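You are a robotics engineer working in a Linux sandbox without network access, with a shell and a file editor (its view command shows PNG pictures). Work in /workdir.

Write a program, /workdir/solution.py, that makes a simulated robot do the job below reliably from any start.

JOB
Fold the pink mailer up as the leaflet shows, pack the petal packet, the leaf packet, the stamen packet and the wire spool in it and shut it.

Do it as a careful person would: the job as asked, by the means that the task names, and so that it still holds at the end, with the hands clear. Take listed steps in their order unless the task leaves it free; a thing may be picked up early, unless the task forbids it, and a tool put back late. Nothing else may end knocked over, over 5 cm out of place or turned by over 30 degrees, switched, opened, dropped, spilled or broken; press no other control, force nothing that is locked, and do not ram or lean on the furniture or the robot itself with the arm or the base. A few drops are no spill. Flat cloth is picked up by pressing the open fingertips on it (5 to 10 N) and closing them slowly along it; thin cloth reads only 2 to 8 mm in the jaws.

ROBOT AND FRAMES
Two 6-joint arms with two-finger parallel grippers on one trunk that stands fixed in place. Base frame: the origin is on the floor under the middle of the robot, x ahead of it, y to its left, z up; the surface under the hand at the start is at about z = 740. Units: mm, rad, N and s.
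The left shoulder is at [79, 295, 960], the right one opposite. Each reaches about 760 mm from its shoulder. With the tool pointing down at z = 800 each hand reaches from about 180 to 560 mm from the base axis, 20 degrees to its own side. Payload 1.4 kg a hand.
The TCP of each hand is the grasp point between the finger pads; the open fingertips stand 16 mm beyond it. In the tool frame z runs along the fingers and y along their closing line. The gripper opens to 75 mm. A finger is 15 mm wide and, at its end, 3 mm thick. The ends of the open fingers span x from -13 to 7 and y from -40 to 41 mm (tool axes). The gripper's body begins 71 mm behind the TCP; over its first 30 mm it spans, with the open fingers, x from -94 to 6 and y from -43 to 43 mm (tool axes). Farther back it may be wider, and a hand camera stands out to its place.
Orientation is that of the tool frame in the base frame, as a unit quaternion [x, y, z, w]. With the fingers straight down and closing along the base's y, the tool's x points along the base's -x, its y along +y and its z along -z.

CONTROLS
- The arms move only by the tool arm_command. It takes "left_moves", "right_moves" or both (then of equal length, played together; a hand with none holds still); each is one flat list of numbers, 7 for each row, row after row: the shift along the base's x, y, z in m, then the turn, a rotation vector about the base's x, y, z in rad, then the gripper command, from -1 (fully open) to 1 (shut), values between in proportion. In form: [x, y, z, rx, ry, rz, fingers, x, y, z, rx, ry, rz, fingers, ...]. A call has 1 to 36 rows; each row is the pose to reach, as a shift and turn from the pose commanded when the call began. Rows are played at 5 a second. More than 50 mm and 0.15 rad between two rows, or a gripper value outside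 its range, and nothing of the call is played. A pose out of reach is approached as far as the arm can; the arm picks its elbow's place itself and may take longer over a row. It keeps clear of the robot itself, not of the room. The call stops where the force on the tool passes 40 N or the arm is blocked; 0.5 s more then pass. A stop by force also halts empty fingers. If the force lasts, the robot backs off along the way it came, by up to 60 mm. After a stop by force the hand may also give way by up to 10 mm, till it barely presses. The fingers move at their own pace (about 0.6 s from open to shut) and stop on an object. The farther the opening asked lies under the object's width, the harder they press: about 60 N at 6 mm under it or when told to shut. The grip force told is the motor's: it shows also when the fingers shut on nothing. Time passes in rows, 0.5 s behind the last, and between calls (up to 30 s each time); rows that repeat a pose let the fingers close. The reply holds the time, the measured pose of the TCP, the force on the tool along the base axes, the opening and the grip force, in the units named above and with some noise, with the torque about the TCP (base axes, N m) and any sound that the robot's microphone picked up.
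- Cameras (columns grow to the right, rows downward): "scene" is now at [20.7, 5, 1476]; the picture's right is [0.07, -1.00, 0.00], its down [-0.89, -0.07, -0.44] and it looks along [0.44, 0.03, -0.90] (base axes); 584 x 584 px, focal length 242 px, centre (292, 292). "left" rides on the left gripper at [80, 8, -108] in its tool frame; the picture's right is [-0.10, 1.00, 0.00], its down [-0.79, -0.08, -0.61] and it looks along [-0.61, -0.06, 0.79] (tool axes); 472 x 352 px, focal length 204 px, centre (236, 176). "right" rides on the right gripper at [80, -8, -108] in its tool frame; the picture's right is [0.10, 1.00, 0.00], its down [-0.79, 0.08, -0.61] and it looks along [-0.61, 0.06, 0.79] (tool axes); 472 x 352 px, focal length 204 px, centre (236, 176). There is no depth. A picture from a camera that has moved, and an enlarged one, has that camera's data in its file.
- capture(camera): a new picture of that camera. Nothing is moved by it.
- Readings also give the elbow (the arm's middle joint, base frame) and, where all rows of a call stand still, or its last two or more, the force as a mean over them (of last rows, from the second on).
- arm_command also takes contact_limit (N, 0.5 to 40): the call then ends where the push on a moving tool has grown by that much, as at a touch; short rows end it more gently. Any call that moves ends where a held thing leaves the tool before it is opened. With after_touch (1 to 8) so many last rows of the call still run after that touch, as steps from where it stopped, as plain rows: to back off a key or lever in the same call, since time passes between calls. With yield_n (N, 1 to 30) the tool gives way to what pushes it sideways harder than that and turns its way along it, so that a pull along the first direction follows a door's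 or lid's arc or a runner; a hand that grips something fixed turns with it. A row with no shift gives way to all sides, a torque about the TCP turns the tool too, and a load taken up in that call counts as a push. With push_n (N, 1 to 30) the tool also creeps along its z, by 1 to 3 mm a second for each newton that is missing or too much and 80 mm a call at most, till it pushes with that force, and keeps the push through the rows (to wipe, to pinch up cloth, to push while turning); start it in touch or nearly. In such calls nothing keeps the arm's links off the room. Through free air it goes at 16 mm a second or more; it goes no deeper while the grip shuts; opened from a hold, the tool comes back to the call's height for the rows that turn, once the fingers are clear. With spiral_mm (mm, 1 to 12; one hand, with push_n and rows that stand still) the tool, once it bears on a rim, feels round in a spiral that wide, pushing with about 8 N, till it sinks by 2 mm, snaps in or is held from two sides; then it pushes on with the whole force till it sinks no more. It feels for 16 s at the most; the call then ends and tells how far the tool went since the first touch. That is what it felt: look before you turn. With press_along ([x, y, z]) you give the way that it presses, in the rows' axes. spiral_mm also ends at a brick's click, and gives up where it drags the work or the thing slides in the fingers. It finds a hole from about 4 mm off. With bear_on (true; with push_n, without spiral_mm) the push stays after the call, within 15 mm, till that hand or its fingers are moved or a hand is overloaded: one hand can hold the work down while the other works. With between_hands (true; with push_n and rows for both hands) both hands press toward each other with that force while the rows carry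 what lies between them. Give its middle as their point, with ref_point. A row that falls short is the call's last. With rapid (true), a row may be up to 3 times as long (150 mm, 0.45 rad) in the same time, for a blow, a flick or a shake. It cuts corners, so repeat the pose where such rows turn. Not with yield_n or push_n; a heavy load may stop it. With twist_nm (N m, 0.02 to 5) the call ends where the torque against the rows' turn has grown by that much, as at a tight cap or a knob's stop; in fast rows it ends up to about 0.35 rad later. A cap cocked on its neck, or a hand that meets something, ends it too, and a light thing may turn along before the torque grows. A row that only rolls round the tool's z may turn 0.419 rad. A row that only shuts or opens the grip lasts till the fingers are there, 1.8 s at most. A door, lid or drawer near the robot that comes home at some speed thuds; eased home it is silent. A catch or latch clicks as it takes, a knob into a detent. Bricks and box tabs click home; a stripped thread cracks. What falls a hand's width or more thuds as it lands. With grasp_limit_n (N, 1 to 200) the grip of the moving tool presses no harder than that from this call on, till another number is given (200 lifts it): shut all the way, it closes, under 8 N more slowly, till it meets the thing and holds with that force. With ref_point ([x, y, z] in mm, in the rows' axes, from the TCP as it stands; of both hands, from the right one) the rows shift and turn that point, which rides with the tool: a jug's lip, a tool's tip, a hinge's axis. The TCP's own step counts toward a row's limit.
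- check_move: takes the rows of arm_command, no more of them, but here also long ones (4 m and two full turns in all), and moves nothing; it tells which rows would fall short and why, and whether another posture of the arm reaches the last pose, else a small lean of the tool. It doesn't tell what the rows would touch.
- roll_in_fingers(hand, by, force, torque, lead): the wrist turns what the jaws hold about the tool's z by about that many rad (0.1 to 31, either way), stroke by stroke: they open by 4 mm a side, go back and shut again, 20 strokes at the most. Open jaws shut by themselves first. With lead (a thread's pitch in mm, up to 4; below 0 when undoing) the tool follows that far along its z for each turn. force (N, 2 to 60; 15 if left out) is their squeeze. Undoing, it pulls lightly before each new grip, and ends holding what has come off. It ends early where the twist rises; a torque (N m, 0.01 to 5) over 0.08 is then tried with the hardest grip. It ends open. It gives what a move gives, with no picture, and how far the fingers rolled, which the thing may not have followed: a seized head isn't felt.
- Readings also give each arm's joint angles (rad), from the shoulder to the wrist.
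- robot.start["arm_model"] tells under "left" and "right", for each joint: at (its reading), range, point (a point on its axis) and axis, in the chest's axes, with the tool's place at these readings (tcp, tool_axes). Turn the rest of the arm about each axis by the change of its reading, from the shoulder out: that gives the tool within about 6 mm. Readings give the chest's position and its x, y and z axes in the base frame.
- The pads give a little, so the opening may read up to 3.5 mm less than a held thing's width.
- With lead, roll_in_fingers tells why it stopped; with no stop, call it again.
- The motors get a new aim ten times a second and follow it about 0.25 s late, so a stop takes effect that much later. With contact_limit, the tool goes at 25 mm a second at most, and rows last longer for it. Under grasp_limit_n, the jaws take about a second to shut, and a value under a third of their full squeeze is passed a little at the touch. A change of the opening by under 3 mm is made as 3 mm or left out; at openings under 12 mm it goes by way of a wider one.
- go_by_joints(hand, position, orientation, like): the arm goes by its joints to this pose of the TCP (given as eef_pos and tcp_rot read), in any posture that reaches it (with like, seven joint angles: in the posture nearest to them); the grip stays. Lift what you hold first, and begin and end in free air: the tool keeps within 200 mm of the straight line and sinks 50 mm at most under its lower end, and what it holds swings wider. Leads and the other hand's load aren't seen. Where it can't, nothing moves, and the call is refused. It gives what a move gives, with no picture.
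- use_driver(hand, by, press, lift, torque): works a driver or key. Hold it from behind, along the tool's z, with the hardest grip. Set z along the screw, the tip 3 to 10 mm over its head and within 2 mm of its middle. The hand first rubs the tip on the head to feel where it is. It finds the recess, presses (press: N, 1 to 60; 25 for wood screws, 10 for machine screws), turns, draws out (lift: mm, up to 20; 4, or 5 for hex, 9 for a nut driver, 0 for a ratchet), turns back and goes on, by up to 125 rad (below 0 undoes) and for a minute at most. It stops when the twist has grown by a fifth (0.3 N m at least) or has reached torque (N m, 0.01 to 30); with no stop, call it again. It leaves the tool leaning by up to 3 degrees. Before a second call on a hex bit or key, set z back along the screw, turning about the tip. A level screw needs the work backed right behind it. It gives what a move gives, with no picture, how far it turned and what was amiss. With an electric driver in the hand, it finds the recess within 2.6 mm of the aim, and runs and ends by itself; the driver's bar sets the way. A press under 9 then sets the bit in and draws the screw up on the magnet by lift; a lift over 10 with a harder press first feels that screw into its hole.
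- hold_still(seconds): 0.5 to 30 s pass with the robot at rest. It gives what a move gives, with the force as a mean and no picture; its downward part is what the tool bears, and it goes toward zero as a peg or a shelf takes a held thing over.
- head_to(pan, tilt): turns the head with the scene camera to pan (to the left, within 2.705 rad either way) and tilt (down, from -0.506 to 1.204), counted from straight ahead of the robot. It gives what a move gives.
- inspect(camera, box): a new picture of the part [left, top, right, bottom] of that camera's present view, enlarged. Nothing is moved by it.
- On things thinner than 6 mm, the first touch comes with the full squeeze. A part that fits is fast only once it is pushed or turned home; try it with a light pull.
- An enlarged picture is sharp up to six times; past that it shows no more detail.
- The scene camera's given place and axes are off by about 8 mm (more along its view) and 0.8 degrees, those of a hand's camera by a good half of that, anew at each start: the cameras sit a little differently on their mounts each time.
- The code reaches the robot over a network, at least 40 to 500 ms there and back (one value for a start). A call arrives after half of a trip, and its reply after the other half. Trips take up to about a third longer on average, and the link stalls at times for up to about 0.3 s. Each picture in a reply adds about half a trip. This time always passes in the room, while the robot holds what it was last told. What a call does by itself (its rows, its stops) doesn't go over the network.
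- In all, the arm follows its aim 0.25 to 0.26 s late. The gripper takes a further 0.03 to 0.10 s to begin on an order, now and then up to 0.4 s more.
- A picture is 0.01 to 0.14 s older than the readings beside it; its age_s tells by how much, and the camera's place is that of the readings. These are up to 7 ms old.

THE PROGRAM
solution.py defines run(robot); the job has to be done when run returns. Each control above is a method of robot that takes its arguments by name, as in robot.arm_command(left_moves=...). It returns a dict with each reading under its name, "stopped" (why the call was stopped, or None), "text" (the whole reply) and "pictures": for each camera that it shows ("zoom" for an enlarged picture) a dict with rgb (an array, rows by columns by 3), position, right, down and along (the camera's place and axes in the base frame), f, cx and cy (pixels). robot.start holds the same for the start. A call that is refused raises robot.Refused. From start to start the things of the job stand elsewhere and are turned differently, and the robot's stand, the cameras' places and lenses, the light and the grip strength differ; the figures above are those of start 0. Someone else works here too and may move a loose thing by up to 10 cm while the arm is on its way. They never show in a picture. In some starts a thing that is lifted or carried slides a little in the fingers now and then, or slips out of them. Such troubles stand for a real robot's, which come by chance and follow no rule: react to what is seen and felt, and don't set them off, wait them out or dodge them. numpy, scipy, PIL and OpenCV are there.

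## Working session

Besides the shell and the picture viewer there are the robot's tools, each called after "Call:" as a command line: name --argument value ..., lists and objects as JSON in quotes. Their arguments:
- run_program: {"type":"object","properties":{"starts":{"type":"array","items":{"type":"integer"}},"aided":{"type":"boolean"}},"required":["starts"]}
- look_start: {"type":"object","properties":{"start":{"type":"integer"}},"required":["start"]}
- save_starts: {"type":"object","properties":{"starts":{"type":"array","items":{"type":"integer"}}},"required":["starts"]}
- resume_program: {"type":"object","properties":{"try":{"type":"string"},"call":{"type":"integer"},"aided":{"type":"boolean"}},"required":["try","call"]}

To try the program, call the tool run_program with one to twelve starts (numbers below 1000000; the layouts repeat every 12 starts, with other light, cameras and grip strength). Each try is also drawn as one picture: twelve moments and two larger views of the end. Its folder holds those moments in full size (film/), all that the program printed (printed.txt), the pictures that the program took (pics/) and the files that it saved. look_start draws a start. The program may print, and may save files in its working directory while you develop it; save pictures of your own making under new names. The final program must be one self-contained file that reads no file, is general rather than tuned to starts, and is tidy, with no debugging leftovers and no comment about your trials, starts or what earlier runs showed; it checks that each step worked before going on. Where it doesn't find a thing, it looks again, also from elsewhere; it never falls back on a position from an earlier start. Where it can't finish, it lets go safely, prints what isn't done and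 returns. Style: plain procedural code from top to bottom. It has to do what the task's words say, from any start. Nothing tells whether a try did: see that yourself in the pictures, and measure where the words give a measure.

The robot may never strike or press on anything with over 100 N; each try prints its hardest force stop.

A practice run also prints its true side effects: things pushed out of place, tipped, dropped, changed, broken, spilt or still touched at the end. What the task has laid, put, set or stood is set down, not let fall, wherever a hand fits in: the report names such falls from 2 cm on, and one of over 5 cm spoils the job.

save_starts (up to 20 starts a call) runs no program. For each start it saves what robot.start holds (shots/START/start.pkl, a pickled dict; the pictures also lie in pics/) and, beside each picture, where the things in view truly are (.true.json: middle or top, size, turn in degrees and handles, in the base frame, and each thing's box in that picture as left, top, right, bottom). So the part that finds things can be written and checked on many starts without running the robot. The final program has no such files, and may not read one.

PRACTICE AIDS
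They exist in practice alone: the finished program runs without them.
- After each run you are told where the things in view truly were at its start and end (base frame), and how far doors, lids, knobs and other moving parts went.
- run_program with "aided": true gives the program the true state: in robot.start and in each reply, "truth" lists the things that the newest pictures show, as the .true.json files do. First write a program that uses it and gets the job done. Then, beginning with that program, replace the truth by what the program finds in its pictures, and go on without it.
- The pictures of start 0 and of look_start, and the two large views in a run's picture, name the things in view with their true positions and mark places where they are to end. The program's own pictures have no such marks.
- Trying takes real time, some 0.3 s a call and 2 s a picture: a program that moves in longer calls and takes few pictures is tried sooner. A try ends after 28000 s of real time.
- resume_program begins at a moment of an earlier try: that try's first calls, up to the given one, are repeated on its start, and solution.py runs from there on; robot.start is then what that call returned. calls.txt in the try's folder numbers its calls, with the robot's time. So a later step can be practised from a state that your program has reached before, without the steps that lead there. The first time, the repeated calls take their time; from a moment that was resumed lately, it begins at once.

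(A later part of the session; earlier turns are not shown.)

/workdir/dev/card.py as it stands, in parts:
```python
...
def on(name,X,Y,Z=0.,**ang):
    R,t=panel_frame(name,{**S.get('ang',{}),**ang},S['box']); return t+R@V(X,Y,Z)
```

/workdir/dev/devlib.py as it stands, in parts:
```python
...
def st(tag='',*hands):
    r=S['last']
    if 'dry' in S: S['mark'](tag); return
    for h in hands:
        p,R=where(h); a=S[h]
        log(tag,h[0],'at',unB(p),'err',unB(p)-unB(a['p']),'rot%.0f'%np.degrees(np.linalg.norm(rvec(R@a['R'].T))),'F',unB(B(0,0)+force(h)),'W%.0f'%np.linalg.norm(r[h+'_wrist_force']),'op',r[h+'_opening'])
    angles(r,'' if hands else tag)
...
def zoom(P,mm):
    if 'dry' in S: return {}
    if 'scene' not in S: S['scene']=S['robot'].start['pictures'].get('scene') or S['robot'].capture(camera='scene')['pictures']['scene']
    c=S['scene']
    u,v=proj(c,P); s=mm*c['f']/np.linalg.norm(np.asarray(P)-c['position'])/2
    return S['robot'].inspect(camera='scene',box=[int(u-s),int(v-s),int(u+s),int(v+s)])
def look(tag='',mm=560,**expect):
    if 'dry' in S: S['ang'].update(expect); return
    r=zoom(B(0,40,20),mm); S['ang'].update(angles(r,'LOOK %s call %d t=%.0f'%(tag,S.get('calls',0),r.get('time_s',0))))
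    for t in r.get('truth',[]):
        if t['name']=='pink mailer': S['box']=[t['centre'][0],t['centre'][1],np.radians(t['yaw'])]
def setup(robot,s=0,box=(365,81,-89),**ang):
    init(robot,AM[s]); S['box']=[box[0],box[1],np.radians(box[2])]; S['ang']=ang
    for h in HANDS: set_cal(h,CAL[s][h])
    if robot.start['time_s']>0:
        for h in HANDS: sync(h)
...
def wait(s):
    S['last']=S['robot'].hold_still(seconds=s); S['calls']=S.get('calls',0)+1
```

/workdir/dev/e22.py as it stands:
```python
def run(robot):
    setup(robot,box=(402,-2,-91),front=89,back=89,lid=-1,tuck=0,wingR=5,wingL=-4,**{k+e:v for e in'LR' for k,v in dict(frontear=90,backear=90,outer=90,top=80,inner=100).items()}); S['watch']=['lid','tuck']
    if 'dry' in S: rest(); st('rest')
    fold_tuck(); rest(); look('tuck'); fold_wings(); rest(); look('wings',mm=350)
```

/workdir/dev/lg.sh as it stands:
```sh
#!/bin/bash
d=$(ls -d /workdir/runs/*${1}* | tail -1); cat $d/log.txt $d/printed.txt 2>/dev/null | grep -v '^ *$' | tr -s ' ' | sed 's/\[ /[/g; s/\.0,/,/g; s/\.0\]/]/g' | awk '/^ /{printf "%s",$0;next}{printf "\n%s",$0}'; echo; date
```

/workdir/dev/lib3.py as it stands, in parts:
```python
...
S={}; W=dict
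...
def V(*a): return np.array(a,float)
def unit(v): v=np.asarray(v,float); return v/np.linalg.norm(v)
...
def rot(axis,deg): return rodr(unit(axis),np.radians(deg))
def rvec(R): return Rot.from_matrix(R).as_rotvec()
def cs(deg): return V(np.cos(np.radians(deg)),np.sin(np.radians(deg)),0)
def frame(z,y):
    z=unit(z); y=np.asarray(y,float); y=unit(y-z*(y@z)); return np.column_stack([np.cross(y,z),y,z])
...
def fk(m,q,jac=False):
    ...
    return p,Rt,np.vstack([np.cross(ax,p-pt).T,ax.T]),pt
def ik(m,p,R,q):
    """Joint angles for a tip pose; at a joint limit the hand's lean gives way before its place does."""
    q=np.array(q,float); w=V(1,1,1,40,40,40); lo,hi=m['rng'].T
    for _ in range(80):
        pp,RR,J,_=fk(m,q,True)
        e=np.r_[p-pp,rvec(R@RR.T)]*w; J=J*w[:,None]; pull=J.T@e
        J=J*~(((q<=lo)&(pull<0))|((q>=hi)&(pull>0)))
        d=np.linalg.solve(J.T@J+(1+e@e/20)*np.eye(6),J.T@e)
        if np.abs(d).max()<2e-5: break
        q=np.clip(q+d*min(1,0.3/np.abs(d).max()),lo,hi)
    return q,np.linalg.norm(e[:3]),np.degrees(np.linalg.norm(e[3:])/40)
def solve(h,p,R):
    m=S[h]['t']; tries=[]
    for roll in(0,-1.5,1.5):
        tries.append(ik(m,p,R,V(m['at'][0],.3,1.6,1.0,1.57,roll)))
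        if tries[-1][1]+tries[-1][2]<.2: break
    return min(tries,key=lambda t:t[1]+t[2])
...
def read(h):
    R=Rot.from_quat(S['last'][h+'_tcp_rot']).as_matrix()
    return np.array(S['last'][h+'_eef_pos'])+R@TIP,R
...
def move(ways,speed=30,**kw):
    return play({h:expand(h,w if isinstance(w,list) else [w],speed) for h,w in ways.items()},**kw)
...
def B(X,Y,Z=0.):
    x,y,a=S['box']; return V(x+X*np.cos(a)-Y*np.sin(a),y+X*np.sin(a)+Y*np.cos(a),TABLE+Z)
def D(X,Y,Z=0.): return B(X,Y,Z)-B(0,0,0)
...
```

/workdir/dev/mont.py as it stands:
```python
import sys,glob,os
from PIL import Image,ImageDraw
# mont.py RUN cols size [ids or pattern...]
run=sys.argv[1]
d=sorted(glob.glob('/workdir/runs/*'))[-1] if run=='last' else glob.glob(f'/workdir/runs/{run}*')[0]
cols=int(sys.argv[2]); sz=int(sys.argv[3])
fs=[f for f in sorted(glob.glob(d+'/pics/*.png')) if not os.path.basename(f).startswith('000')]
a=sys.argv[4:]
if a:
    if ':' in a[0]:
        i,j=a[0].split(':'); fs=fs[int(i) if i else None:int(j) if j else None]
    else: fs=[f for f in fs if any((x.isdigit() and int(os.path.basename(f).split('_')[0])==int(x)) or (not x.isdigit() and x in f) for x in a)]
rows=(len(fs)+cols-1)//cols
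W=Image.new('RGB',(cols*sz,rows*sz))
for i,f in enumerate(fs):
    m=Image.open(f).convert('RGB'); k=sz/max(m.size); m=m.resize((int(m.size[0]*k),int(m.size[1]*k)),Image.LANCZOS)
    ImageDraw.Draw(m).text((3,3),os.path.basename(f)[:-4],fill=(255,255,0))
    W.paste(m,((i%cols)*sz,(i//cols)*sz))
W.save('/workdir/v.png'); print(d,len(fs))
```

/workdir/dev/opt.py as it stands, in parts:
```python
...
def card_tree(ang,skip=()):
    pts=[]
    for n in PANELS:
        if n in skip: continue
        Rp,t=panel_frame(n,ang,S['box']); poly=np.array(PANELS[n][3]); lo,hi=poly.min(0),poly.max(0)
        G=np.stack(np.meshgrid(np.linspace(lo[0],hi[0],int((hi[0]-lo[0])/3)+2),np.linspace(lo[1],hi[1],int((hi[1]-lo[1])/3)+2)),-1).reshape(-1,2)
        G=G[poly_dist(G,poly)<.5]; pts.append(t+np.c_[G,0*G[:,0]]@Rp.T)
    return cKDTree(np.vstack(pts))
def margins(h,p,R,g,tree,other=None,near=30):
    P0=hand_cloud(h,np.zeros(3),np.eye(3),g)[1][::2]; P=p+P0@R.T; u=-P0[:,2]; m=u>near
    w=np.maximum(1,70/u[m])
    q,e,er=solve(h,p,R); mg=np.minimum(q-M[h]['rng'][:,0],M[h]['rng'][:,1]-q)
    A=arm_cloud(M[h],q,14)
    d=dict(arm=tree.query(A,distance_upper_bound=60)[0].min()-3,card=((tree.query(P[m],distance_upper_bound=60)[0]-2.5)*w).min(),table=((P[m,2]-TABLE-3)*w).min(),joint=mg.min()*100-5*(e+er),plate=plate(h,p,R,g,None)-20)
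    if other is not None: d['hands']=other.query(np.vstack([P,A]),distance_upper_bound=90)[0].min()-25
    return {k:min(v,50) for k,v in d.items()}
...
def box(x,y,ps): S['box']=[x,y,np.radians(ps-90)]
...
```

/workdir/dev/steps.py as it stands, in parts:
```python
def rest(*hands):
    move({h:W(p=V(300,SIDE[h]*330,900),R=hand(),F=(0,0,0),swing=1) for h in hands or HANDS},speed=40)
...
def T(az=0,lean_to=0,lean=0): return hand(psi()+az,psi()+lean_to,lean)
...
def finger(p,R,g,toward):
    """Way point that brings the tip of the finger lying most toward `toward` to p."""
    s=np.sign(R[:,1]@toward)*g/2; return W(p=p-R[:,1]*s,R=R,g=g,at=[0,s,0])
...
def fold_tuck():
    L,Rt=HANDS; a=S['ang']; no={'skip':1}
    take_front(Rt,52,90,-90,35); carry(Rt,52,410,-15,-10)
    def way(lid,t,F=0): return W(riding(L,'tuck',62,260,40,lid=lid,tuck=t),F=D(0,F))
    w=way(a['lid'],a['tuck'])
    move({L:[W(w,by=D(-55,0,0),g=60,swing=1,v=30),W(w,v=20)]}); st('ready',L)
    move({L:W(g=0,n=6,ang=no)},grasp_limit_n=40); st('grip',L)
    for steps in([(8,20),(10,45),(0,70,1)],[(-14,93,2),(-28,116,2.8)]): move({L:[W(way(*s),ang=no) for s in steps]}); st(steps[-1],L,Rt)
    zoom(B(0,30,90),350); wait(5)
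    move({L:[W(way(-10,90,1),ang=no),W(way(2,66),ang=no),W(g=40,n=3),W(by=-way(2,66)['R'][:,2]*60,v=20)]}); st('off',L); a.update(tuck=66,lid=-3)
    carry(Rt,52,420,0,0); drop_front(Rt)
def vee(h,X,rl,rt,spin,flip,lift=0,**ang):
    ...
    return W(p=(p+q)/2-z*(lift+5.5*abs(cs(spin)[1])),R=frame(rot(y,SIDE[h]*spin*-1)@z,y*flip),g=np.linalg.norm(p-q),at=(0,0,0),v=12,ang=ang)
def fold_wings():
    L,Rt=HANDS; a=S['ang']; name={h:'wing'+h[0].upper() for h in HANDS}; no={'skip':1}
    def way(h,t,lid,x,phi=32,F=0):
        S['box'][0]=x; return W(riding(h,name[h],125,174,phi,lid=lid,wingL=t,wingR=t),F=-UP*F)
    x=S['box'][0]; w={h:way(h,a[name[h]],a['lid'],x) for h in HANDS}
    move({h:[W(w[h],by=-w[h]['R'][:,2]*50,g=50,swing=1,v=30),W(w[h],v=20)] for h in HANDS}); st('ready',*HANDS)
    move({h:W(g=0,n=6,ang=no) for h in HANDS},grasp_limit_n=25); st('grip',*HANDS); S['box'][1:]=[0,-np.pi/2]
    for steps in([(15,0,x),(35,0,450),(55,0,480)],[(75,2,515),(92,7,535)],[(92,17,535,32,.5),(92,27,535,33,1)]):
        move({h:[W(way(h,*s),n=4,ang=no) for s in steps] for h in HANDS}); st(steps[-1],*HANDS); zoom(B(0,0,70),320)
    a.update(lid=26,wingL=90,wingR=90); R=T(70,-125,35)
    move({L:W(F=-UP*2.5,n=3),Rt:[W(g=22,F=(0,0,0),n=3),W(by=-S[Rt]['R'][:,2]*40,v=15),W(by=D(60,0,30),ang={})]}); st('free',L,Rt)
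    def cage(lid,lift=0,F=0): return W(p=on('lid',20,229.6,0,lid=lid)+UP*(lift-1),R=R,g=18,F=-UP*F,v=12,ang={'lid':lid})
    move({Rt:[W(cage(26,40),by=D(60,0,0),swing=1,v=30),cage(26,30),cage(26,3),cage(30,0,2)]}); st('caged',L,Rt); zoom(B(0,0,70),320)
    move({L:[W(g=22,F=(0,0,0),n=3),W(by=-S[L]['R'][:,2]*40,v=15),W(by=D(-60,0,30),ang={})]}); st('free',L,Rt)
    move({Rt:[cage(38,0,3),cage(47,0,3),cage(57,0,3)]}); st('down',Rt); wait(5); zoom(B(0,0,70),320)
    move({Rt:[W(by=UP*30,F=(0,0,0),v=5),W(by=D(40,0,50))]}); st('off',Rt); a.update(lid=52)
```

Call:
resume_program --try "034_start0" --call 235 --aided true

```text
start 0: the program crashed; ended at 668 s after 19 calls; force stops 0; side effects: none; picture: runs/037_start0/film.png
truly, at the start (base frame, mm): pink mailer middle [365.0, 81.0, 741.0], turned -89.0 degrees; petal packet middle [385.0, 404.0, 749.0], turned -99.0 degrees; pink mailer inside top [369.0, 81.0, 743.0], turned -89.0 degrees; leaf packet middle [489.0, 312.0, 748.0], turned 140.0 degrees; stamen packet middle [276.0, -341.0, 748.0], turned 123.0 degrees; wire spool middle [445.0, -329.0, 748.0], turned -89.0 degrees; pink mailer left outer wall middle [362.0, 211.0, 741.0], turned to -0.0 degrees (shut 90.0, open 0.0); pink mailer left wall top middle [361.0, 246.0, 741.0], turned to 0.0 degrees (shut 90.0, open 0.0); pink mailer left front ear middle [276.0, 199.0, 741.0], turned to -0.0 degrees (shut 90.0, open 0.0); pink mailer left inner wall middle [361.0, 280.0, 741.0], turned to 0.0 degrees (shut 90.0, open 0.0); pink mailer left back ear middle [449.0, 203.0, 741.0], turned to 0.0 degrees (shut 90.0, open 0.0); pink mailer right front ear middle [282.0, -41.0, 741.0], turned to -0.0 degrees (shut 90.0, open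 0.0); pink mailer front wall middle [278.0, 79.0, 741.0], turned to 0.0 degrees (shut 90.0, open 0.0); pink mailer right wall top middle [369.0, -84.0, 741.0], turned to 0.0 degrees (shut 90.0, open 0.0); pink mailer right outer wall middle [368.0, -49.0, 741.0], turned to -0.0 degrees (shut 90.0, open 0.0); pink mailer right inner wall middle [370.0, -118.0, 741.0], turned to 0.0 degrees (shut 90.0, open 0.0)
truly, at the end (base frame, mm): pink mailer middle [457.0, 42.0, 741.0], turned -65.0 degrees; petal packet middle [385.0, 404.0, 749.0], turned -99.0 degrees; pink mailer inside top [460.0, 44.0, 743.0], turned -65.0 degrees; leaf packet middle [491.0, 266.0, 748.0], turned 141.0 degrees; stamen packet middle [276.0, -341.0, 748.0], turned 123.0 degrees; wire spool middle [447.0, -281.0, 748.0], turned -90.0 degrees; pink mailer left lid wing middle [459.0, 164.0, 860.0], turned to 8.9 degrees (shut 90.0, open 0.0); pink mailer left wall top middle [417.0, 129.0, 805.0], turned to 82.1 degrees (shut 90.0, open 0.0); pink mailer left outer wall middle [415.0, 132.0, 773.0], turned to 89.6 degrees (shut 90.0, open 0.0); pink mailer left front ear middle [388.0, 115.0, 772.0], turned to 89.5 degrees (shut 90.0, open 0.0); pink mailer left inner wall middle [418.0, 125.0, 774.0], turned to 97.2 degrees (shut 90.0, open 0.0); pink mailer tuck flap middle [507.0, 65.0, 942.0], turned to 1.1 degrees (shut 90.0, open 0.0); pink mailer lid middle [508.0, 66.0, 859.0], turned to 0.4 degrees (shut 90.0, open 0.0); pink mailer front wall middle [405.0, 19.0, 773.0], turned to 89.3 degrees (shut 90.0, open 0.0); pink mailer right wall top middle [496.0, -44.0, 805.0], turned to 82.0 degrees (shut 90.0, open 0.0); pink mailer back wall middle [508.0, 66.0, 773.0], turned to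 89.9 degrees (shut 90.0, open 0.0)
truly, parts that move: pink mailer left outer wall turns from 90 (shut) to 0 (open) degrees: -0 at the start, -0 to 89.6 on the way, 89.6 at the end; pink mailer left wall top turns from 90 (shut) to 0 (open) degrees: 0 at the start, 0 to 82.1 on the way, 82.1 at the end; pink mailer left front ear turns from 90 (shut) to 0 (open) degrees: -0 at the start, -0 to 89.5 on the way, 89.5 at the end; pink mailer left inner wall turns from 90 (shut) to 0 (open) degrees: 0 at the start, 0 to 97.9 on the way, 97.2 at the end; pink mailer left back ear turns from 90 (shut) to 0 (open) degrees: 0 at the start, 0 to 0 on the way, 0 at the end; pink mailer right front ear turns from 90 (shut) to 0 (open) degrees: -0 at the start, -0 to -0 on the way, -0 at the end; pink mailer front wall turns from 90 (shut) to 0 (open) degrees: 0 at the start, 0 to 91 on the way, 89.3 at the end; pink mailer right wall top turns from 90 (shut) to 0 (open) degrees: 0 at the start, 0 to 82.9 on the way, 82 at the end
Traceback (most recent call last):
  File "solution.py", line 447, in run
    fold_tuck(); rest(); look('tuck'); fold_wings(); rest(); look('wings',mm=350)
                                       ~~~~~~~~~~^^
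  File "solution.py", line 433, in fold_wings
    move({h:[W(w[h],by=-w[h]['R'][:,2]*50,g=50,swing=1,v=30),W(w[h],v=20)] for h in HANDS}); st('ready',*HANDS)
    ~~~~^^^^^^^^^^^^^^^^^^^^^^^^^^^^^^^^^^^^^^^^^^^^^^^^^^^^^^^^^^^^^^^^^^^^^^^^^^^^^^^^^^^
  File "solution.py", line 136, in move
    return play({h:expand(h,w if isinstance(w,list) else [w],speed) for h,w in ways.items()},**kw)
                   ~~~~~~^^^^^^^^^^^^^^^^^^^^^^^^^^^^^^^^^^^^^^^^^^
  File "solution.py", line 95, in expand
    if e>2 or er>4 and (t==1 or not w.get('swing')): log('UNREACHABLE',h,pk,round(e),round(er),q*10); assert e<25
                                                                                                             ^^^^
AssertionError
```

```bash
cd /workdir; dev/lg.sh 037; python3 dev/mont.py 037 4 380 zoom
```

```text
took r at [25.2 -16.5 64.4] err [-26.8 40. 38.9] rot11 F [-1. -1. -8.7] W11 op 0.0 topR=83 innerR=96 outerR=90 front=91 wingR=5 lid=-1 back=90 tuck=-1 topL=82 innerL=98 [([438, 61, 742], -87, 0)]
carried r at [40.9 -62.2 31.3] err [-11.1 -4.9 5.8] rot3 F [2.3 1.1 -8.1] W12 op 0.0 front=83 wingR=2 back=87 lid=-9 wingL=-4 [([415, 51, 787], -83, 55)] box from grip [402. -27.6 -98.1]
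ready l at [-64.9 60.1 208.9] err [-2.9 -2.4 4. ] rot1 F [0.4 -0. 0.4] W6 op 60.1 lid=-9 tuck=-1 [([415, 51, 788], -83, 56)]
grip l at [-63.7 63.8 208.3] err [-1.7 1.3 3.4] rot1 F [0.4 -0.1 0.1] W5 op 0.0 lid=-9 tuck=-1 
(0, 70, 1) l at [-65.2 40.3 202.9] err [-3.2 9.2 17.5] rot3 F [0. -0.8 -0.6] W6 op 0.0
(0, 70, 1) r at [26.3 -58.1 29.1] err [-10.2 -5.2 3.6] rot3 F [3.5 0.5 -5.8] W11 op 0.0 lid=-5 back=85 wingR=-2 tuck=1 [([414, 51, 788], -83, 57)]
NOTE 643.3 ['the left forearm leant on something, up to 12 N']
(-28, 116, 2.8) l at [-69.6 91.5 211.1] err [-7.6 10.9 48.8] rot7 F [0.4 0.7 -1.9] W10 op 0.0
(-28, 116, 2.8) r at [24. -55.8 29.2] err [-12.4 -3. 3.7] rot3 F [4.2 0.1 -5.5] W12 op 0.0 back=87 wingR=-5 lid=-1 wingL=29 tuck=1 [([429, 46, 786], -89, 54)]
NOTE 654.1 ['the left forearm leant on something, up to 11 N']
off l at [-109.4 0.1 217.4] err [-1.4 7.9 15.8] rot3 F [-0.5 -2.3 -0.6] W5 op 39.8 lid=-6 wingL=9 tuck=3 [([422, 48, 789], -83, 59)]
carried r at [52.3 -53. 27.4] err [0.3 4.4 1.9] rot2 F [-0.3 -0.4 -9.8] W10 op 0.0 lid=-5 tuck=2 [([423, 55, 788], -72, 58)] box from grip [423.9 -26. -88.9] LOOK tuck call 14 t=0 outerL=90 frontearL=90 tuck=1 lid=0 front=89 back=90 [([457, 42, 741], -65, 0)]
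UNREACHABLE right [540.4 -116.9 887.2] 28 8 [1.4 11.4 5.4 14.8 6.8 -14. ]
AssertionError
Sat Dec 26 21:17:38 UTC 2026
/workdir/runs/037_start0 3
```

```bash
cd /workdir/dev; sed -i "s/if 'dry' in S: rest(); st('rest')/rest(); st('rest')/" e22.py; ./mk.sh lib3.py cal_const.py card.py devlib.py steps.py e22.py; tail -5 ../runs/034_start0/calls.txt; cat e20.py
```

```text
231 605.5 s arm_command
232 608.0 s arm_command
233 612.0 s arm_command
234 612.4 s capture
235 612.9 s inspect
def run(robot):
    setup(robot,box=(400,-2,-90),front=88,back=88,lid=0,wingR=5,wingL=-4,backearL=90,backearR=90,frontearL=90,frontearR=90,outerR=90,topR=80,innerR=100); S['watch']=['topL','innerL']
    S['right']['g']=0
    seat_wall('left'); rest(); look('sideL')
```

```bash
cd /workdir; ls runs/037_start0/film; tail -22 runs/037_start0/calls.txt | head -8; python3 - <<'E'
from PIL import Image
import glob
fs=sorted(glob.glob('/workdir/runs/037_start0/film/*.png')); print([Image.open(f).size for f in fs][:2])
E
python3 dev/mont.py 037 3 400 zoom
```

```text
00_612s.png
01_612s.png
02_612s.png
03_644s.png
04_644s.png
05_644s.png
06_644s.png
07_644s.png
08_644s.png
09_668s.png
10_668s.png
11_668s.png
233 612.0 s arm_command
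234 612.4 s capture
235 612.9 s inspect
236 614.1 s go_by_joints
237 615.2 s go_by_joints
238 620.5 s arm_command
239 624.4 s arm_command
240 625.7 s arm_command
[(640, 400), (640, 400)]
/workdir/runs/037_start0 3
```

View /workdir/runs/037_start0/film.png

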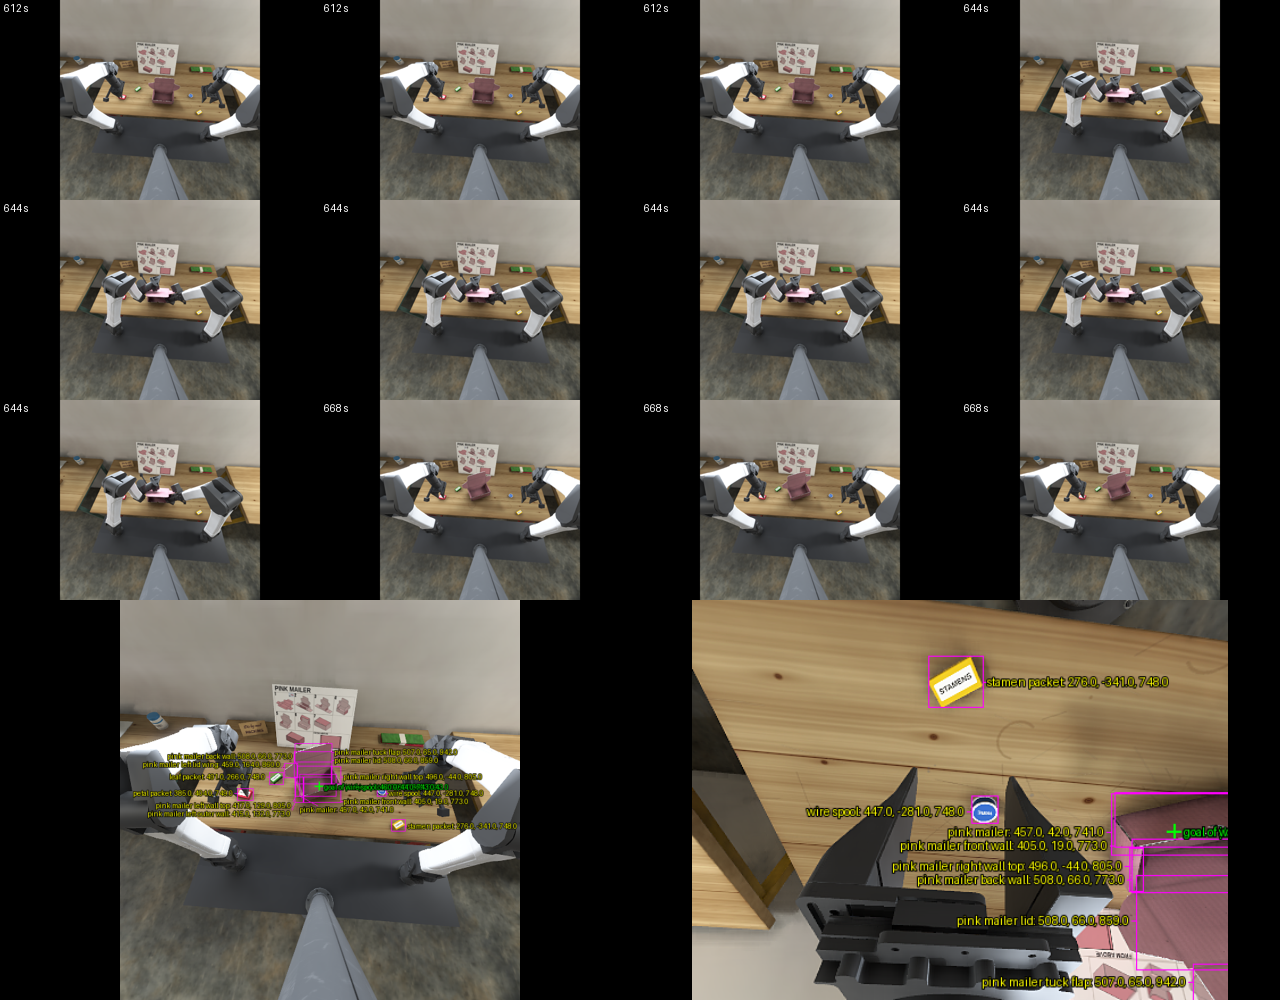

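```bash
cd /workdir/dev; sed -i "s/take_front(Rt,52,90,-90,35); carry(Rt,52,/take_front(Rt,38,90,-90,35); carry(Rt,38,/; s/carry(Rt,52,420/carry(Rt,38,420/" steps.py; sed -i "s/rest(); st('rest')/if 'dry' in S: rest(); st('rest')/" e22.py; ./mk.sh lib3.py cal_const.py card.py devlib.py steps.py e22.py; python3 dry.py | head -12
```

```text
rest t=3 n=1 {}
took t=10 n=3 {'r front/fing': -25}
carried t=14 n=5 {'r front/fing': -25}
    box from grip [ 409.9  -15.  -100. ]
ready t=19 n=6 {}
grip t=21 n=7 {}
(0, 70, 1) t=26 n=8 {}
(-28, 116, 2.8) t=28 n=9 {}
off t=37 n=10 {}
carried t=41 n=12 {'r front/fing': -25, 'r tuck/arm': 0}
    box from grip [419.8   0.  -90. ]
ready t=55 n=15 {'r front/fing': -25, 'r tuck/arm': 0}
```

Call:
resume_program --try "034_start0" --call 235 --aided true

```text
start 0: the program ran to its end; ended at 718 s after 37 calls; force stops 0; side effects: none; picture: runs/038_start0/film.png
truly, at the start (base frame, mm): pink mailer middle [365.0, 81.0, 741.0], turned -89.0 degrees; petal packet middle [385.0, 404.0, 749.0], turned -99.0 degrees; pink mailer inside top [369.0, 81.0, 743.0], turned -89.0 degrees; leaf packet middle [489.0, 312.0, 748.0], turned 140.0 degrees; stamen packet middle [276.0, -341.0, 748.0], turned 123.0 degrees; wire spool middle [445.0, -329.0, 748.0], turned -89.0 degrees; pink mailer left outer wall middle [362.0, 211.0, 741.0], turned to -0.0 degrees (shut 90.0, open 0.0); pink mailer left wall top middle [361.0, 246.0, 741.0], turned to 0.0 degrees (shut 90.0, open 0.0); pink mailer left front ear middle [276.0, 199.0, 741.0], turned to -0.0 degrees (shut 90.0, open 0.0); pink mailer left inner wall middle [361.0, 280.0, 741.0], turned to 0.0 degrees (shut 90.0, open 0.0); pink mailer left back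 ear middle [449.0, 203.0, 741.0], turned to 0.0 degrees (shut 90.0, open 0.0); pink mailer right front ear middle [282.0, -41.0, 741.0], turned to -0.0 degrees (shut 90.0, open 0.0); pink mailer front wall middle [278.0, 79.0, 741.0], turned to 0.0 degrees (shut 90.0, open 0.0); pink mailer right wall top middle [369.0, -84.0, 741.0], turned to 0.0 degrees (shut 90.0, open 0.0); pink mailer right outer wall middle [368.0, -49.0, 741.0], turned to -0.0 degrees (shut 90.0, open 0.0); pink mailer right inner wall middle [370.0, -118.0, 741.0], turned to 0.0 degrees (shut 90.0, open 0.0)
truly, at the end (base frame, mm): pink mailer middle [531.0, -2.0, 741.0], turned -90.0 degrees; petal packet middle [385.0, 404.0, 749.0], turned -99.0 degrees; pink mailer inside top [535.0, -2.0, 743.0], turned -90.0 degrees; leaf packet middle [491.0, 266.0, 748.0], turned 141.0 degrees; stamen packet middle [276.0, -341.0, 748.0], turned 123.0 degrees; wire spool middle [447.0, -281.0, 748.0], turned -90.0 degrees; pink mailer right lid wing middle [531.0, -90.0, 828.0], turned to 87.9 degrees (shut 90.0, open 0.0); pink mailer right wall top middle [531.0, -97.0, 805.0], turned to 79.3 degrees (shut 90.0, open 0.0); pink mailer left lid wing middle [530.0, 86.0, 828.0], turned to 87.9 degrees (shut 90.0, open 0.0); pink mailer left wall top middle [530.0, 93.0, 805.0], turned to 81.5 degrees (shut 90.0, open 0.0); pink mailer right outer wall middle [531.0, -100.0, 773.0], turned to 89.6 degrees (shut 90.0, open 0.0); pink mailer left outer wall middle [530.0, 97.0, 773.0], turned to 89.6 degrees (shut 90.0, open 0.0); pink mailer right inner wall middle [531.0, -93.0, 775.0], turned to 99.9 degrees (shut 90.0, open 0.0); pink mailer left inner wall middle [530.0, 90.0, 775.0], turned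 to 97.7 degrees (shut 90.0, open 0.0); pink mailer tuck flap middle [483.0, -2.0, 872.0], turned to 66.9 degrees (shut 90.0, open 0.0); pink mailer front wall middle [474.0, -2.0, 773.0], turned to 90.2 degrees (shut 90.0, open 0.0)
truly, parts that move: pink mailer left outer wall turns from 90 (shut) to 0 (open) degrees: -0 at the start, -0 to 89.6 on the way, 89.6 at the end; pink mailer left wall top turns from 90 (shut) to 0 (open) degrees: 0 at the start, 0 to 81.5 on the way, 81.5 at the end; pink mailer left front ear turns from 90 (shut) to 0 (open) degrees: -0 at the start, -0 to -0 on the way, -0 at the end; pink mailer left inner wall turns from 90 (shut) to 0 (open) degrees: 0 at the start, 0 to 97.9 on the way, 97.7 at the end; pink mailer left back ear turns from 90 (shut) to 0 (open) degrees: 0 at the start, 0 to 0 on the way, 0 at the end; pink mailer right front ear turns from 90 (shut) to 0 (open) degrees: -0 at the start, -0 to -0 on the way, -0 at the end; pink mailer front wall turns from 90 (shut) to 0 (open) degrees: 0 at the start, 0 to 90.3 on the way, 90.2 at the end; pink mailer right wall top turns from 90 (shut) to 0 (open) degrees: 0 at the start, 0 to 79.7 on the way, 79.3 at the end
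```

```bash
cd /workdir; dev/lg.sh 038; python3 dev/mont.py 038 4 330 zoom
```

```text
took r at [37.3 -53.5 27.5] err [-0.7 3. 2. ] rot1 F [-0.5 -0.1 -0.9] W3 op 2.2 front=90 innerR=100 outerR=90 topR=80 back=89 lid=-1 innerL=98 wingR=5 topL=81 outerL=90 [([406, -2, 742], -91, 0)]
carried r at [40.1 -62.2 26.2] err [2.1 -4.8 0.8] rot1 F [-0.8 0.8 -10.1] W14 op 2.2 lid=-1 [([404, -15, 742], -99, 0)] box from grip [404.6 -16.6 -99.7]
ready l at [-64.9 61. 208.3] err [-2.9 -1.5 3.4] rot0 F [0.9 0.4 -0.5] W4 op 60.1 tuck=-1 wingL=-4 lid=-1 
grip l at [-64.6 61.3 207.1] err [-2.6 -1.2 2.2] rot1 F [0.6 0.2 -0. ] W6 op 2.2 tuck=0 lid=-2 [([404, -15, 741], -99, 0)]
NOTE 640.9 ['the right forearm leant on something, up to 4 N']
(0, 70, 1) l at [-65. 32.1 185.1] err [-3. 1. -0.4] rot1 F [1.4 2.5 -0.2] W5 op 2.2
(0, 70, 1) r at [37.6 -56.9 25.7] err [2.4 -4.5 0.2] rot1 F [-0.9 0.7 -10.2] W16 op 2.4 tuck=73 lid=-3 
(-28, 116, 2.8) l at [-64. 81.1 160.9] err [-2. 0.5 -1.5] rot1 F [1.7 5.8 0.1] W7 op 2.2
(-28, 116, 2.8) r at [37.4 -55.7 25.8] err [2.2 -3.2 0.3] rot1 F [-0.8 0.5 -10. ] W14 op 2.2 tuck=114 lid=-21 back=84 [([406, -16, 741], -100, 0)]
off l at [-107.2 -6.8 205.5] err [0.7 1. 3.9] rot1 F [-0.2 -0.2 -0.5] W4 op 40.3 back=89 tuck=67 lid=-8 [([406, -16, 743], -101, 1)]
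carried r at [40.3 -57.7 25.9] err [2.3 -0.3 0.4] rot1 F [-0.5 0. -9.3] W13 op 2.2 tuck=67 lid=-8 [([420, -2, 743], -90, 2)] box from grip [420. -3.4 -90.5] LOOK tuck call 14 t=0 tuck=67 [([419, -2, 741], -90, 0)]
ready l at [-125.1 61.7 114. ] err [-0.2 -2.4 -4.7] rot1 F [-0.3 0.1 0.7] W6 op 50.3
ready r at [128.8 59.6 117.7] err [3.9 1.5 -1.4] rot1 F [-1.2 0.5 0.1] W3 op 50.3 lid=-8 tuck=67 
grip l at [-123.9 62. 116.1] err [1. -2.1 -2.6] rot1 F [-0.9 -0.4 1. ] W5 op 2.4
grip r at [127.6 58.1 114.4] err [2.8 -0. -4.7] rot1 F [-0.3 -0.3 0.7] W3 op 2.4 wingR=7 lid=-4 tuck=67 [([419, -3, 742], -89, 0)]
(55, 0, 480) l at [-109. 24. 117.4] err [-0.3 -3.3 -2.2] rot1 F [1.6 3.3 -2.7] W5 op 2.4
(55, 0, 480) r at [111.1 23.5 115. ] err [2.4 -3.8 -4.6] rot1 F [-0.8 1.2 -0.1] W3 op 2.4 wingL=53 wingR=56 lid=-2 tuck=67 [([481, -2, 743], -89, 1)]
(92, 7, 535) l at [-84.3 10.4 112.2] err [1.2 -3.5 -2.5] rot1 F [-0.3 0.3 0.7] W6 op 2.4
(92, 7, 535) r at [88.7 10.4 109.7] err [3.2 -3.5 -5. ] rot2 F [0.1 -1.3 2. ] W4 op 2.4 wingL=89 wingR=93 lid=5 tuck=67 [([535, -5, 742], -88, 0)]
(92, 27, 535, 33, 1) l at [-82.9 -1.9 95.8] err [2.5 -1.3 -0.9] rot1 F [-0.2 0.9 -0.9] W4 op 2.4
(92, 27, 535, 33, 1) r at [87.3 -2.8 90.1] err [1.8 -2.2 -6.7] rot2 F [-0.2 0.3 0. ] W2 op 2.4 lid=23 tuck=67 [([535, -4, 742], -89, 0)]
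free l at [-85.6 -2.6 95.1] err [-0.1 -2. -1.7] rot1 F [0.3 2.2 -3.8] W4 op 2.4
free r at [144.6 -41.5 131.8] err [0.3 -1.2 0.2] rot0 F [-0.1 1.5 -0.6] W5 op 22.4 wingR=83 lid=24 tuck=67 [([537, -2, 742], -88, 0)]
caged l at [-85.6 -2.4 95.5] err [-0.2 -1.8 -1.2] rot1 F [0.3 2.2 -4. ] W5 op 2.4
caged r at [22.2 6.2 166.2] err [2.2 2. 6.4] rot0 F [-1.4 1.5 -4.9] W7 op 18.3 tuck=71 lid=24 back=91 [([537, -1, 741], -88, 0)]
free l at [-145.3 -42. 128. ] err [-1. -1.7 -3.6] rot1 F [-0. 0.1 -0. ] W4 op 22.4
free r at [23. 7.5 165.9] err [3. 3.3 6.1] rot1 F [-1.4 1. -4.4] W4 op 18.3 tuck=71 lid=24 wingL=83 [([538, -1, 741], -87, 0)]
down r at [24.1 -36.2 120.1] err [4.1 -2.6 -5. ] rot1 F [-0.7 0.4 -3.1] W5 op 18.5 tuck=70 lid=56 wingR=88 wingL=88 
off r at [57.9 -33.2 202.2] err [-2.1 0.4 -2.8] rot0 F [0.7 -0.7 1.4] W4 op 18.3 tuck=67 lid=43 [([531, -2, 741], -90, 0)] LOOK wings call 26 t=0 tuck=67 lid=43 
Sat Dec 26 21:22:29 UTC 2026
/workdir/runs/038_start0 9
```

View /workdir/v.png

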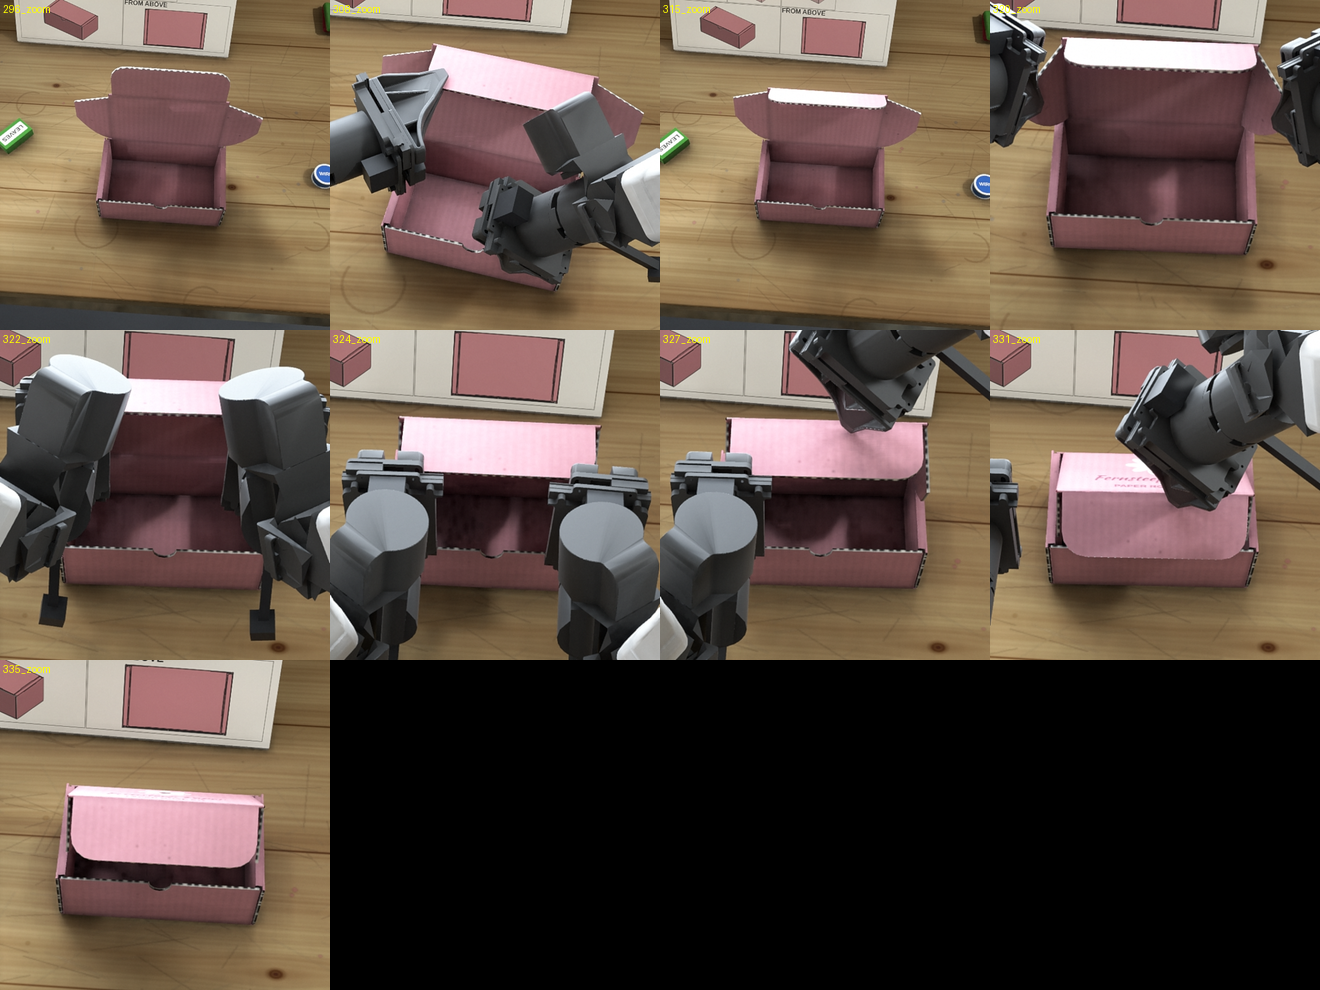

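```bash
cd /workdir/dev
tail -2 ../runs/038_start0/calls.txt; cat > t11.py <<'E'
exec(open('t7.py').read().split('if __name__')[0])
def vee(h,X,rl,rt,spin,flip,a):
    p,q=on('lid',X,229.6-rl,-1.5,**a),on('tuck',X,229.6+rt,-1.5,**a); y=unit(p-q); z=np.cross(y,D(1,0))
    return (p+q)/2-z*(5.5*abs(cs(spin)[1])),frame(rot(y,SIDE[h]*spin)@z,y*flip),np.linalg.norm(p-q)
for x in(531,480,430):
  box(x,0,0); angs=[dict(base,lid=l,tuck=t,wingL=88,wingR=88) for l,t in((43,67),(50,110),(70,103))]; trees=[card_tree(a) for a in angs]
  for flip in(1,-1):
    for spin in(0,15,30,40):
        L=[margins('right',*vee('right',20,28,28,spin,flip,a),t) for a,t in zip(angs,trees)]; d={k:round(min(m[k] for m in L)) for k in L[0]}
        if min(d.values())>-40: print(x,flip,spin,vee('right',20,28,28,spin,flip,angs[0])[1][:,2],' '.join('%s%d@%d'%(k[0],v,np.argmin([m[k] for m in L])) for k,v in d.items() if v<30))
E
python3 t11.py
```

```text
271 717.3 s arm_command
272 717.8 s inspect
```

```bash
cd /workdir/dev; sed -i 's/SIDE\[h\]\*spin/-SIDE[h]*spin/; s/>-40/>-90/; s/for x in(531,480,430)/for x,ps in((531,0),(450,0),(400,0),(500,-30),(450,-30))/; s/box(x,0,0)/box(x,0,ps)/; s/print(x,/print(x,ps,/; s/in(0,15,30,40)/in(20,35,50)/' t11.py; python3 t11.py
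```

```text
531 0 1 35 [-0.2  0.6 -0.8] c10@1 j7@1
531 0 1 50 [-0.2  0.8 -0.6] c-3@0 j6@0
531 0 -1 20 [-0.2  0.3 -0.9] j-61@0
531 0 -1 35 [-0.2  0.6 -0.8] j-20@0
531 0 -1 50 [-0.2  0.8 -0.6] c22@1
450 0 1 20 [-0.2  0.3 -0.9] c24@1 j-15@1
450 0 1 35 [-0.2  0.6 -0.8] c10@1 j0@1
450 0 1 50 [-0.2  0.8 -0.6] c-3@0 j-3@0
450 0 -1 20 [-0.2  0.3 -0.9] j8@0
450 0 -1 35 [-0.2  0.6 -0.8] 
450 0 -1 50 [-0.2  0.8 -0.6] c22@1
400 0 1 20 [-0.2  0.3 -0.9] c24@1 j-34@2
400 0 1 35 [-0.2  0.6 -0.8] c10@1 j-14@1
400 0 1 50 [-0.2  0.8 -0.6] c-3@0 j-13@0
400 0 -1 20 [-0.2  0.3 -0.9] j29@0
400 0 -1 35 [-0.2  0.6 -0.8] 
400 0 -1 50 [-0.2  0.8 -0.6] c22@1
500 -30 -1 20 [-0.   0.4 -0.9] j26@0
500 -30 -1 35 [ 0.1  0.6 -0.8] 
500 -30 -1 50 [ 0.3  0.7 -0.6] c22@1
450 -30 -1 20 [-0.   0.4 -0.9] 
450 -30 -1 35 [ 0.1  0.6 -0.8] 
450 -30 -1 50 [ 0.3  0.7 -0.6] c22@1
```

```bash
cd /workdir/dev; python3 - <<'E'
s=open('steps.py').read()
i,j=s.index('def vee'),s.index('def fold_wings')
s=s[:i]+s[j:]+'''def vee(lid,t,spin,F=0,lift=0,wider=0,X=20,r=28):
    """Way point that sets one fingertip on the lid and one on the tuck flap, r mm from the crease between them."""
    p,q=on('lid',X,229.6-r,-1.5,lid=lid),on('tuck',X,229.6+r,-1.5,lid=lid,tuck=t); y=unit(p-q); z=np.cross(y,D(1,0))
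    return W(p=(p+q)/2-z*(lift+5.5*cs(spin)[1]),R=frame(rot(y,spin)@z,-y),g=np.linalg.norm(p-q)+wider,F=z*F,at=(0,0,0),v=12,ang={'lid':lid,'tuck':t})
def tuck_in(spin=48):
    h='right'; a=S['ang']; b,t=a['lid'],a['tuck']
    move({h:[W(vee(b,t,spin,0,50),by=D(40,0),swing=1,v=30),vee(b,t,spin,0,20),vee(b,t,spin),W(vee(b+2,t,spin,1.5),n=3)]},grasp_limit_n=200); st('seated',h); zoom(B(0,0,70),300)
    for steps in([(46,82,1.5),(47,95,1.2)],[(48,105,1),(49,115,1)],[(56,115,1.5),(62,115,1.5),(68,115,2)]):
        move({h:[W(vee(b,t,spin,F),n=3) for b,t,F in steps]}); st(steps[-1],h); zoom(B(0,0,70),300)
    R=S[h]['R']
    def top(lid,g,F):
        p=on('lid',20,201.6,-1.5,lid=lid); n=on('lid',20,201.6,-2.5,lid=lid)-p
        return W(finger(p+n*5.5*abs(R[:,0]@n),R,g,D(0,1)),F=-n*F,n=3,ang={'lid':lid,'tuck':96})
    for steps in([(70,45,2),(74,60,2.5)],[(82,60,3),(90,60,3.5),(92,60,7)]):
        move({h:[top(*s) for s in steps]}); st(steps[-1],h); zoom(B(0,0,70),300)
    wait(7); st('held',h)
    move({h:[W(F=(0,0,0),n=3),W(by=D(0,-10,15),v=5),W(by=D(30,-10,70))]}); st('off',h)
'''
open('steps.py','w').write(s)
E
cat > e23.py <<'E'
def run(robot):
    setup(robot,box=(531,-2,-90),front=90,back=89,lid=43,tuck=67,wingR=88,wingL=88,**{k+e:v for e in'LR' for k,v in dict(frontear=90,backear=90,outer=90,top=80,inner=100).items()}); S['watch']=['lid','tuck']
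    if 'dry' in S: rest(); st('rest')
    tuck_in(); rest(); look('shut',mm=350); wait(20); look('later',mm=350)
E
./mk.sh lib3.py cal_const.py card.py devlib.py steps.py e23.py; python3 dry.py
```

```text
rest t=3 n=1 {}
UNREACHABLE right [524.9 -62.  924.9] 0 5 [  2.5  11.4   4.   14.8   7.  -11. ]
UNREACHABLE right [523.4 -54.  919.1] 0 4 [  2.7  11.6   3.8  14.8   7.  -10.9]
UNREACHABLE right [520.4 -38.  907.5] 69 5 [  3.   12.3   3.   14.8   7.  -10.8]Traceback (most recent call last):
  File "/workdir/dev/dry.py", line 48, in <module>
    run(rb); mark('end')
    ~~~^^^^
  File "<string>", line 460, in run
  File "<string>", line 446, in tuck_in
  File "<string>", line 136, in move
  File "/workdir/dev/dry.py", line 40, in expand
    rs=_e(h,[w],speed)
  File "<string>", line 95, in expand
AssertionError
```

```bash
cd /workdir/dev; sed -i "s/\[W(vee(b,t,spin,0,50),by=D(40,0),swing=1,v=30),vee(b,t,spin,0,20),vee(b,t,spin)/[W(vee(b,t,spin,0,14),by=D(100,0),swing=1,v=30),W(vee(b,t,spin,0,9),v=20),vee(b,t,spin)/; s/def tuck_in(spin=48)/def tuck_in(spin=51)/; s/X=20,r=28/X=30,r=28/; s/on('lid',20,201.6/on('lid',30,201.6/g" steps.py; ./mk.sh lib3.py cal_const.py card.py devlib.py steps.py e23.py; python3 dry.py seated '(68, 115, 2)' '(92, 60, 7)'
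```

```text
rest t=3 n=1 {}
UNREACHABLE right [ 515.7 -115.3  889.4] 21 6 [  1.4  10.9   6.6  14.8   6.6 -13.2]
UNREACHABLE right [515.5 -98.7 888.6] 12 3 [  1.8  11.2   6.1  14.8   6.6 -12.8]
seated t=9 n=2 {}
(47, 95, 1.2) t=11 n=3 {}
(49, 115, 1) t=13 n=4 {}
(68, 115, 2) t=16 n=5 {}
(74, 60, 2.5) t=18 n=6 {}
(92, 60, 7) t=21 n=7 {}
held t=28 n=7 {}
off t=31 n=8 {'r tuck/body': -9, 'r tuck/fing': -22, 'r wingR/fing': 2}
end t=56 n=9 {}
```

```bash
cd /workdir/dev; python3 - <<'E'
s=open('lib3.py').read()
i,j=s.index('def ik('),s.index('def solve(')
s=s[:i]+'''def ik(m,p,R,q):
    """Joint angles for a tip pose; at a joint limit the hand's lean gives way before its place does."""
    q=np.array(q,float); w=V(1,1,1,40,40,40); lo,hi=m['rng'].T
    for _ in range(60):
        pp,RR,J,_=fk(m,q,True); e=np.r_[p-pp,rvec(R@RR.T)]*w; J=J*w[:,None]; free=np.ones(6,bool)
        for _ in range(3):
            d=np.linalg.solve((J*free).T@(J*free)+(2+e@e/20)*np.eye(6),(J*free).T@e); stuck=((q<=lo)&(d<0))|((q>=hi)&(d>0))
            if not stuck.any(): break
            free&=~stuck
        if np.abs(d).max()<2e-5: break
        q=np.clip(q+d*min(1,0.2/np.abs(d).max()),lo,hi)
    return q,np.linalg.norm(e[:3]),np.degrees(np.linalg.norm(e[3:])/40)
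'''+s[j:]
open('lib3.py','w').write(s)
E
./mk.sh lib3.py cal_const.py card.py devlib.py steps.py e23.py; python3 dry.py seated '(68, 115, 2)' '(92, 60, 7)'
```

```text
rest t=3 n=1 {}
seated t=9 n=2 {}
(47, 95, 1.2) t=11 n=3 {}
(49, 115, 1) t=13 n=4 {}
(68, 115, 2) t=16 n=5 {}
(74, 60, 2.5) t=18 n=6 {}
(92, 60, 7) t=21 n=7 {}
held t=28 n=7 {}
off t=31 n=8 {'r tuck/fing': -22, 'r tuck/body': -9, 'r wingR/fing': 2}
end t=56 n=9 {}
```

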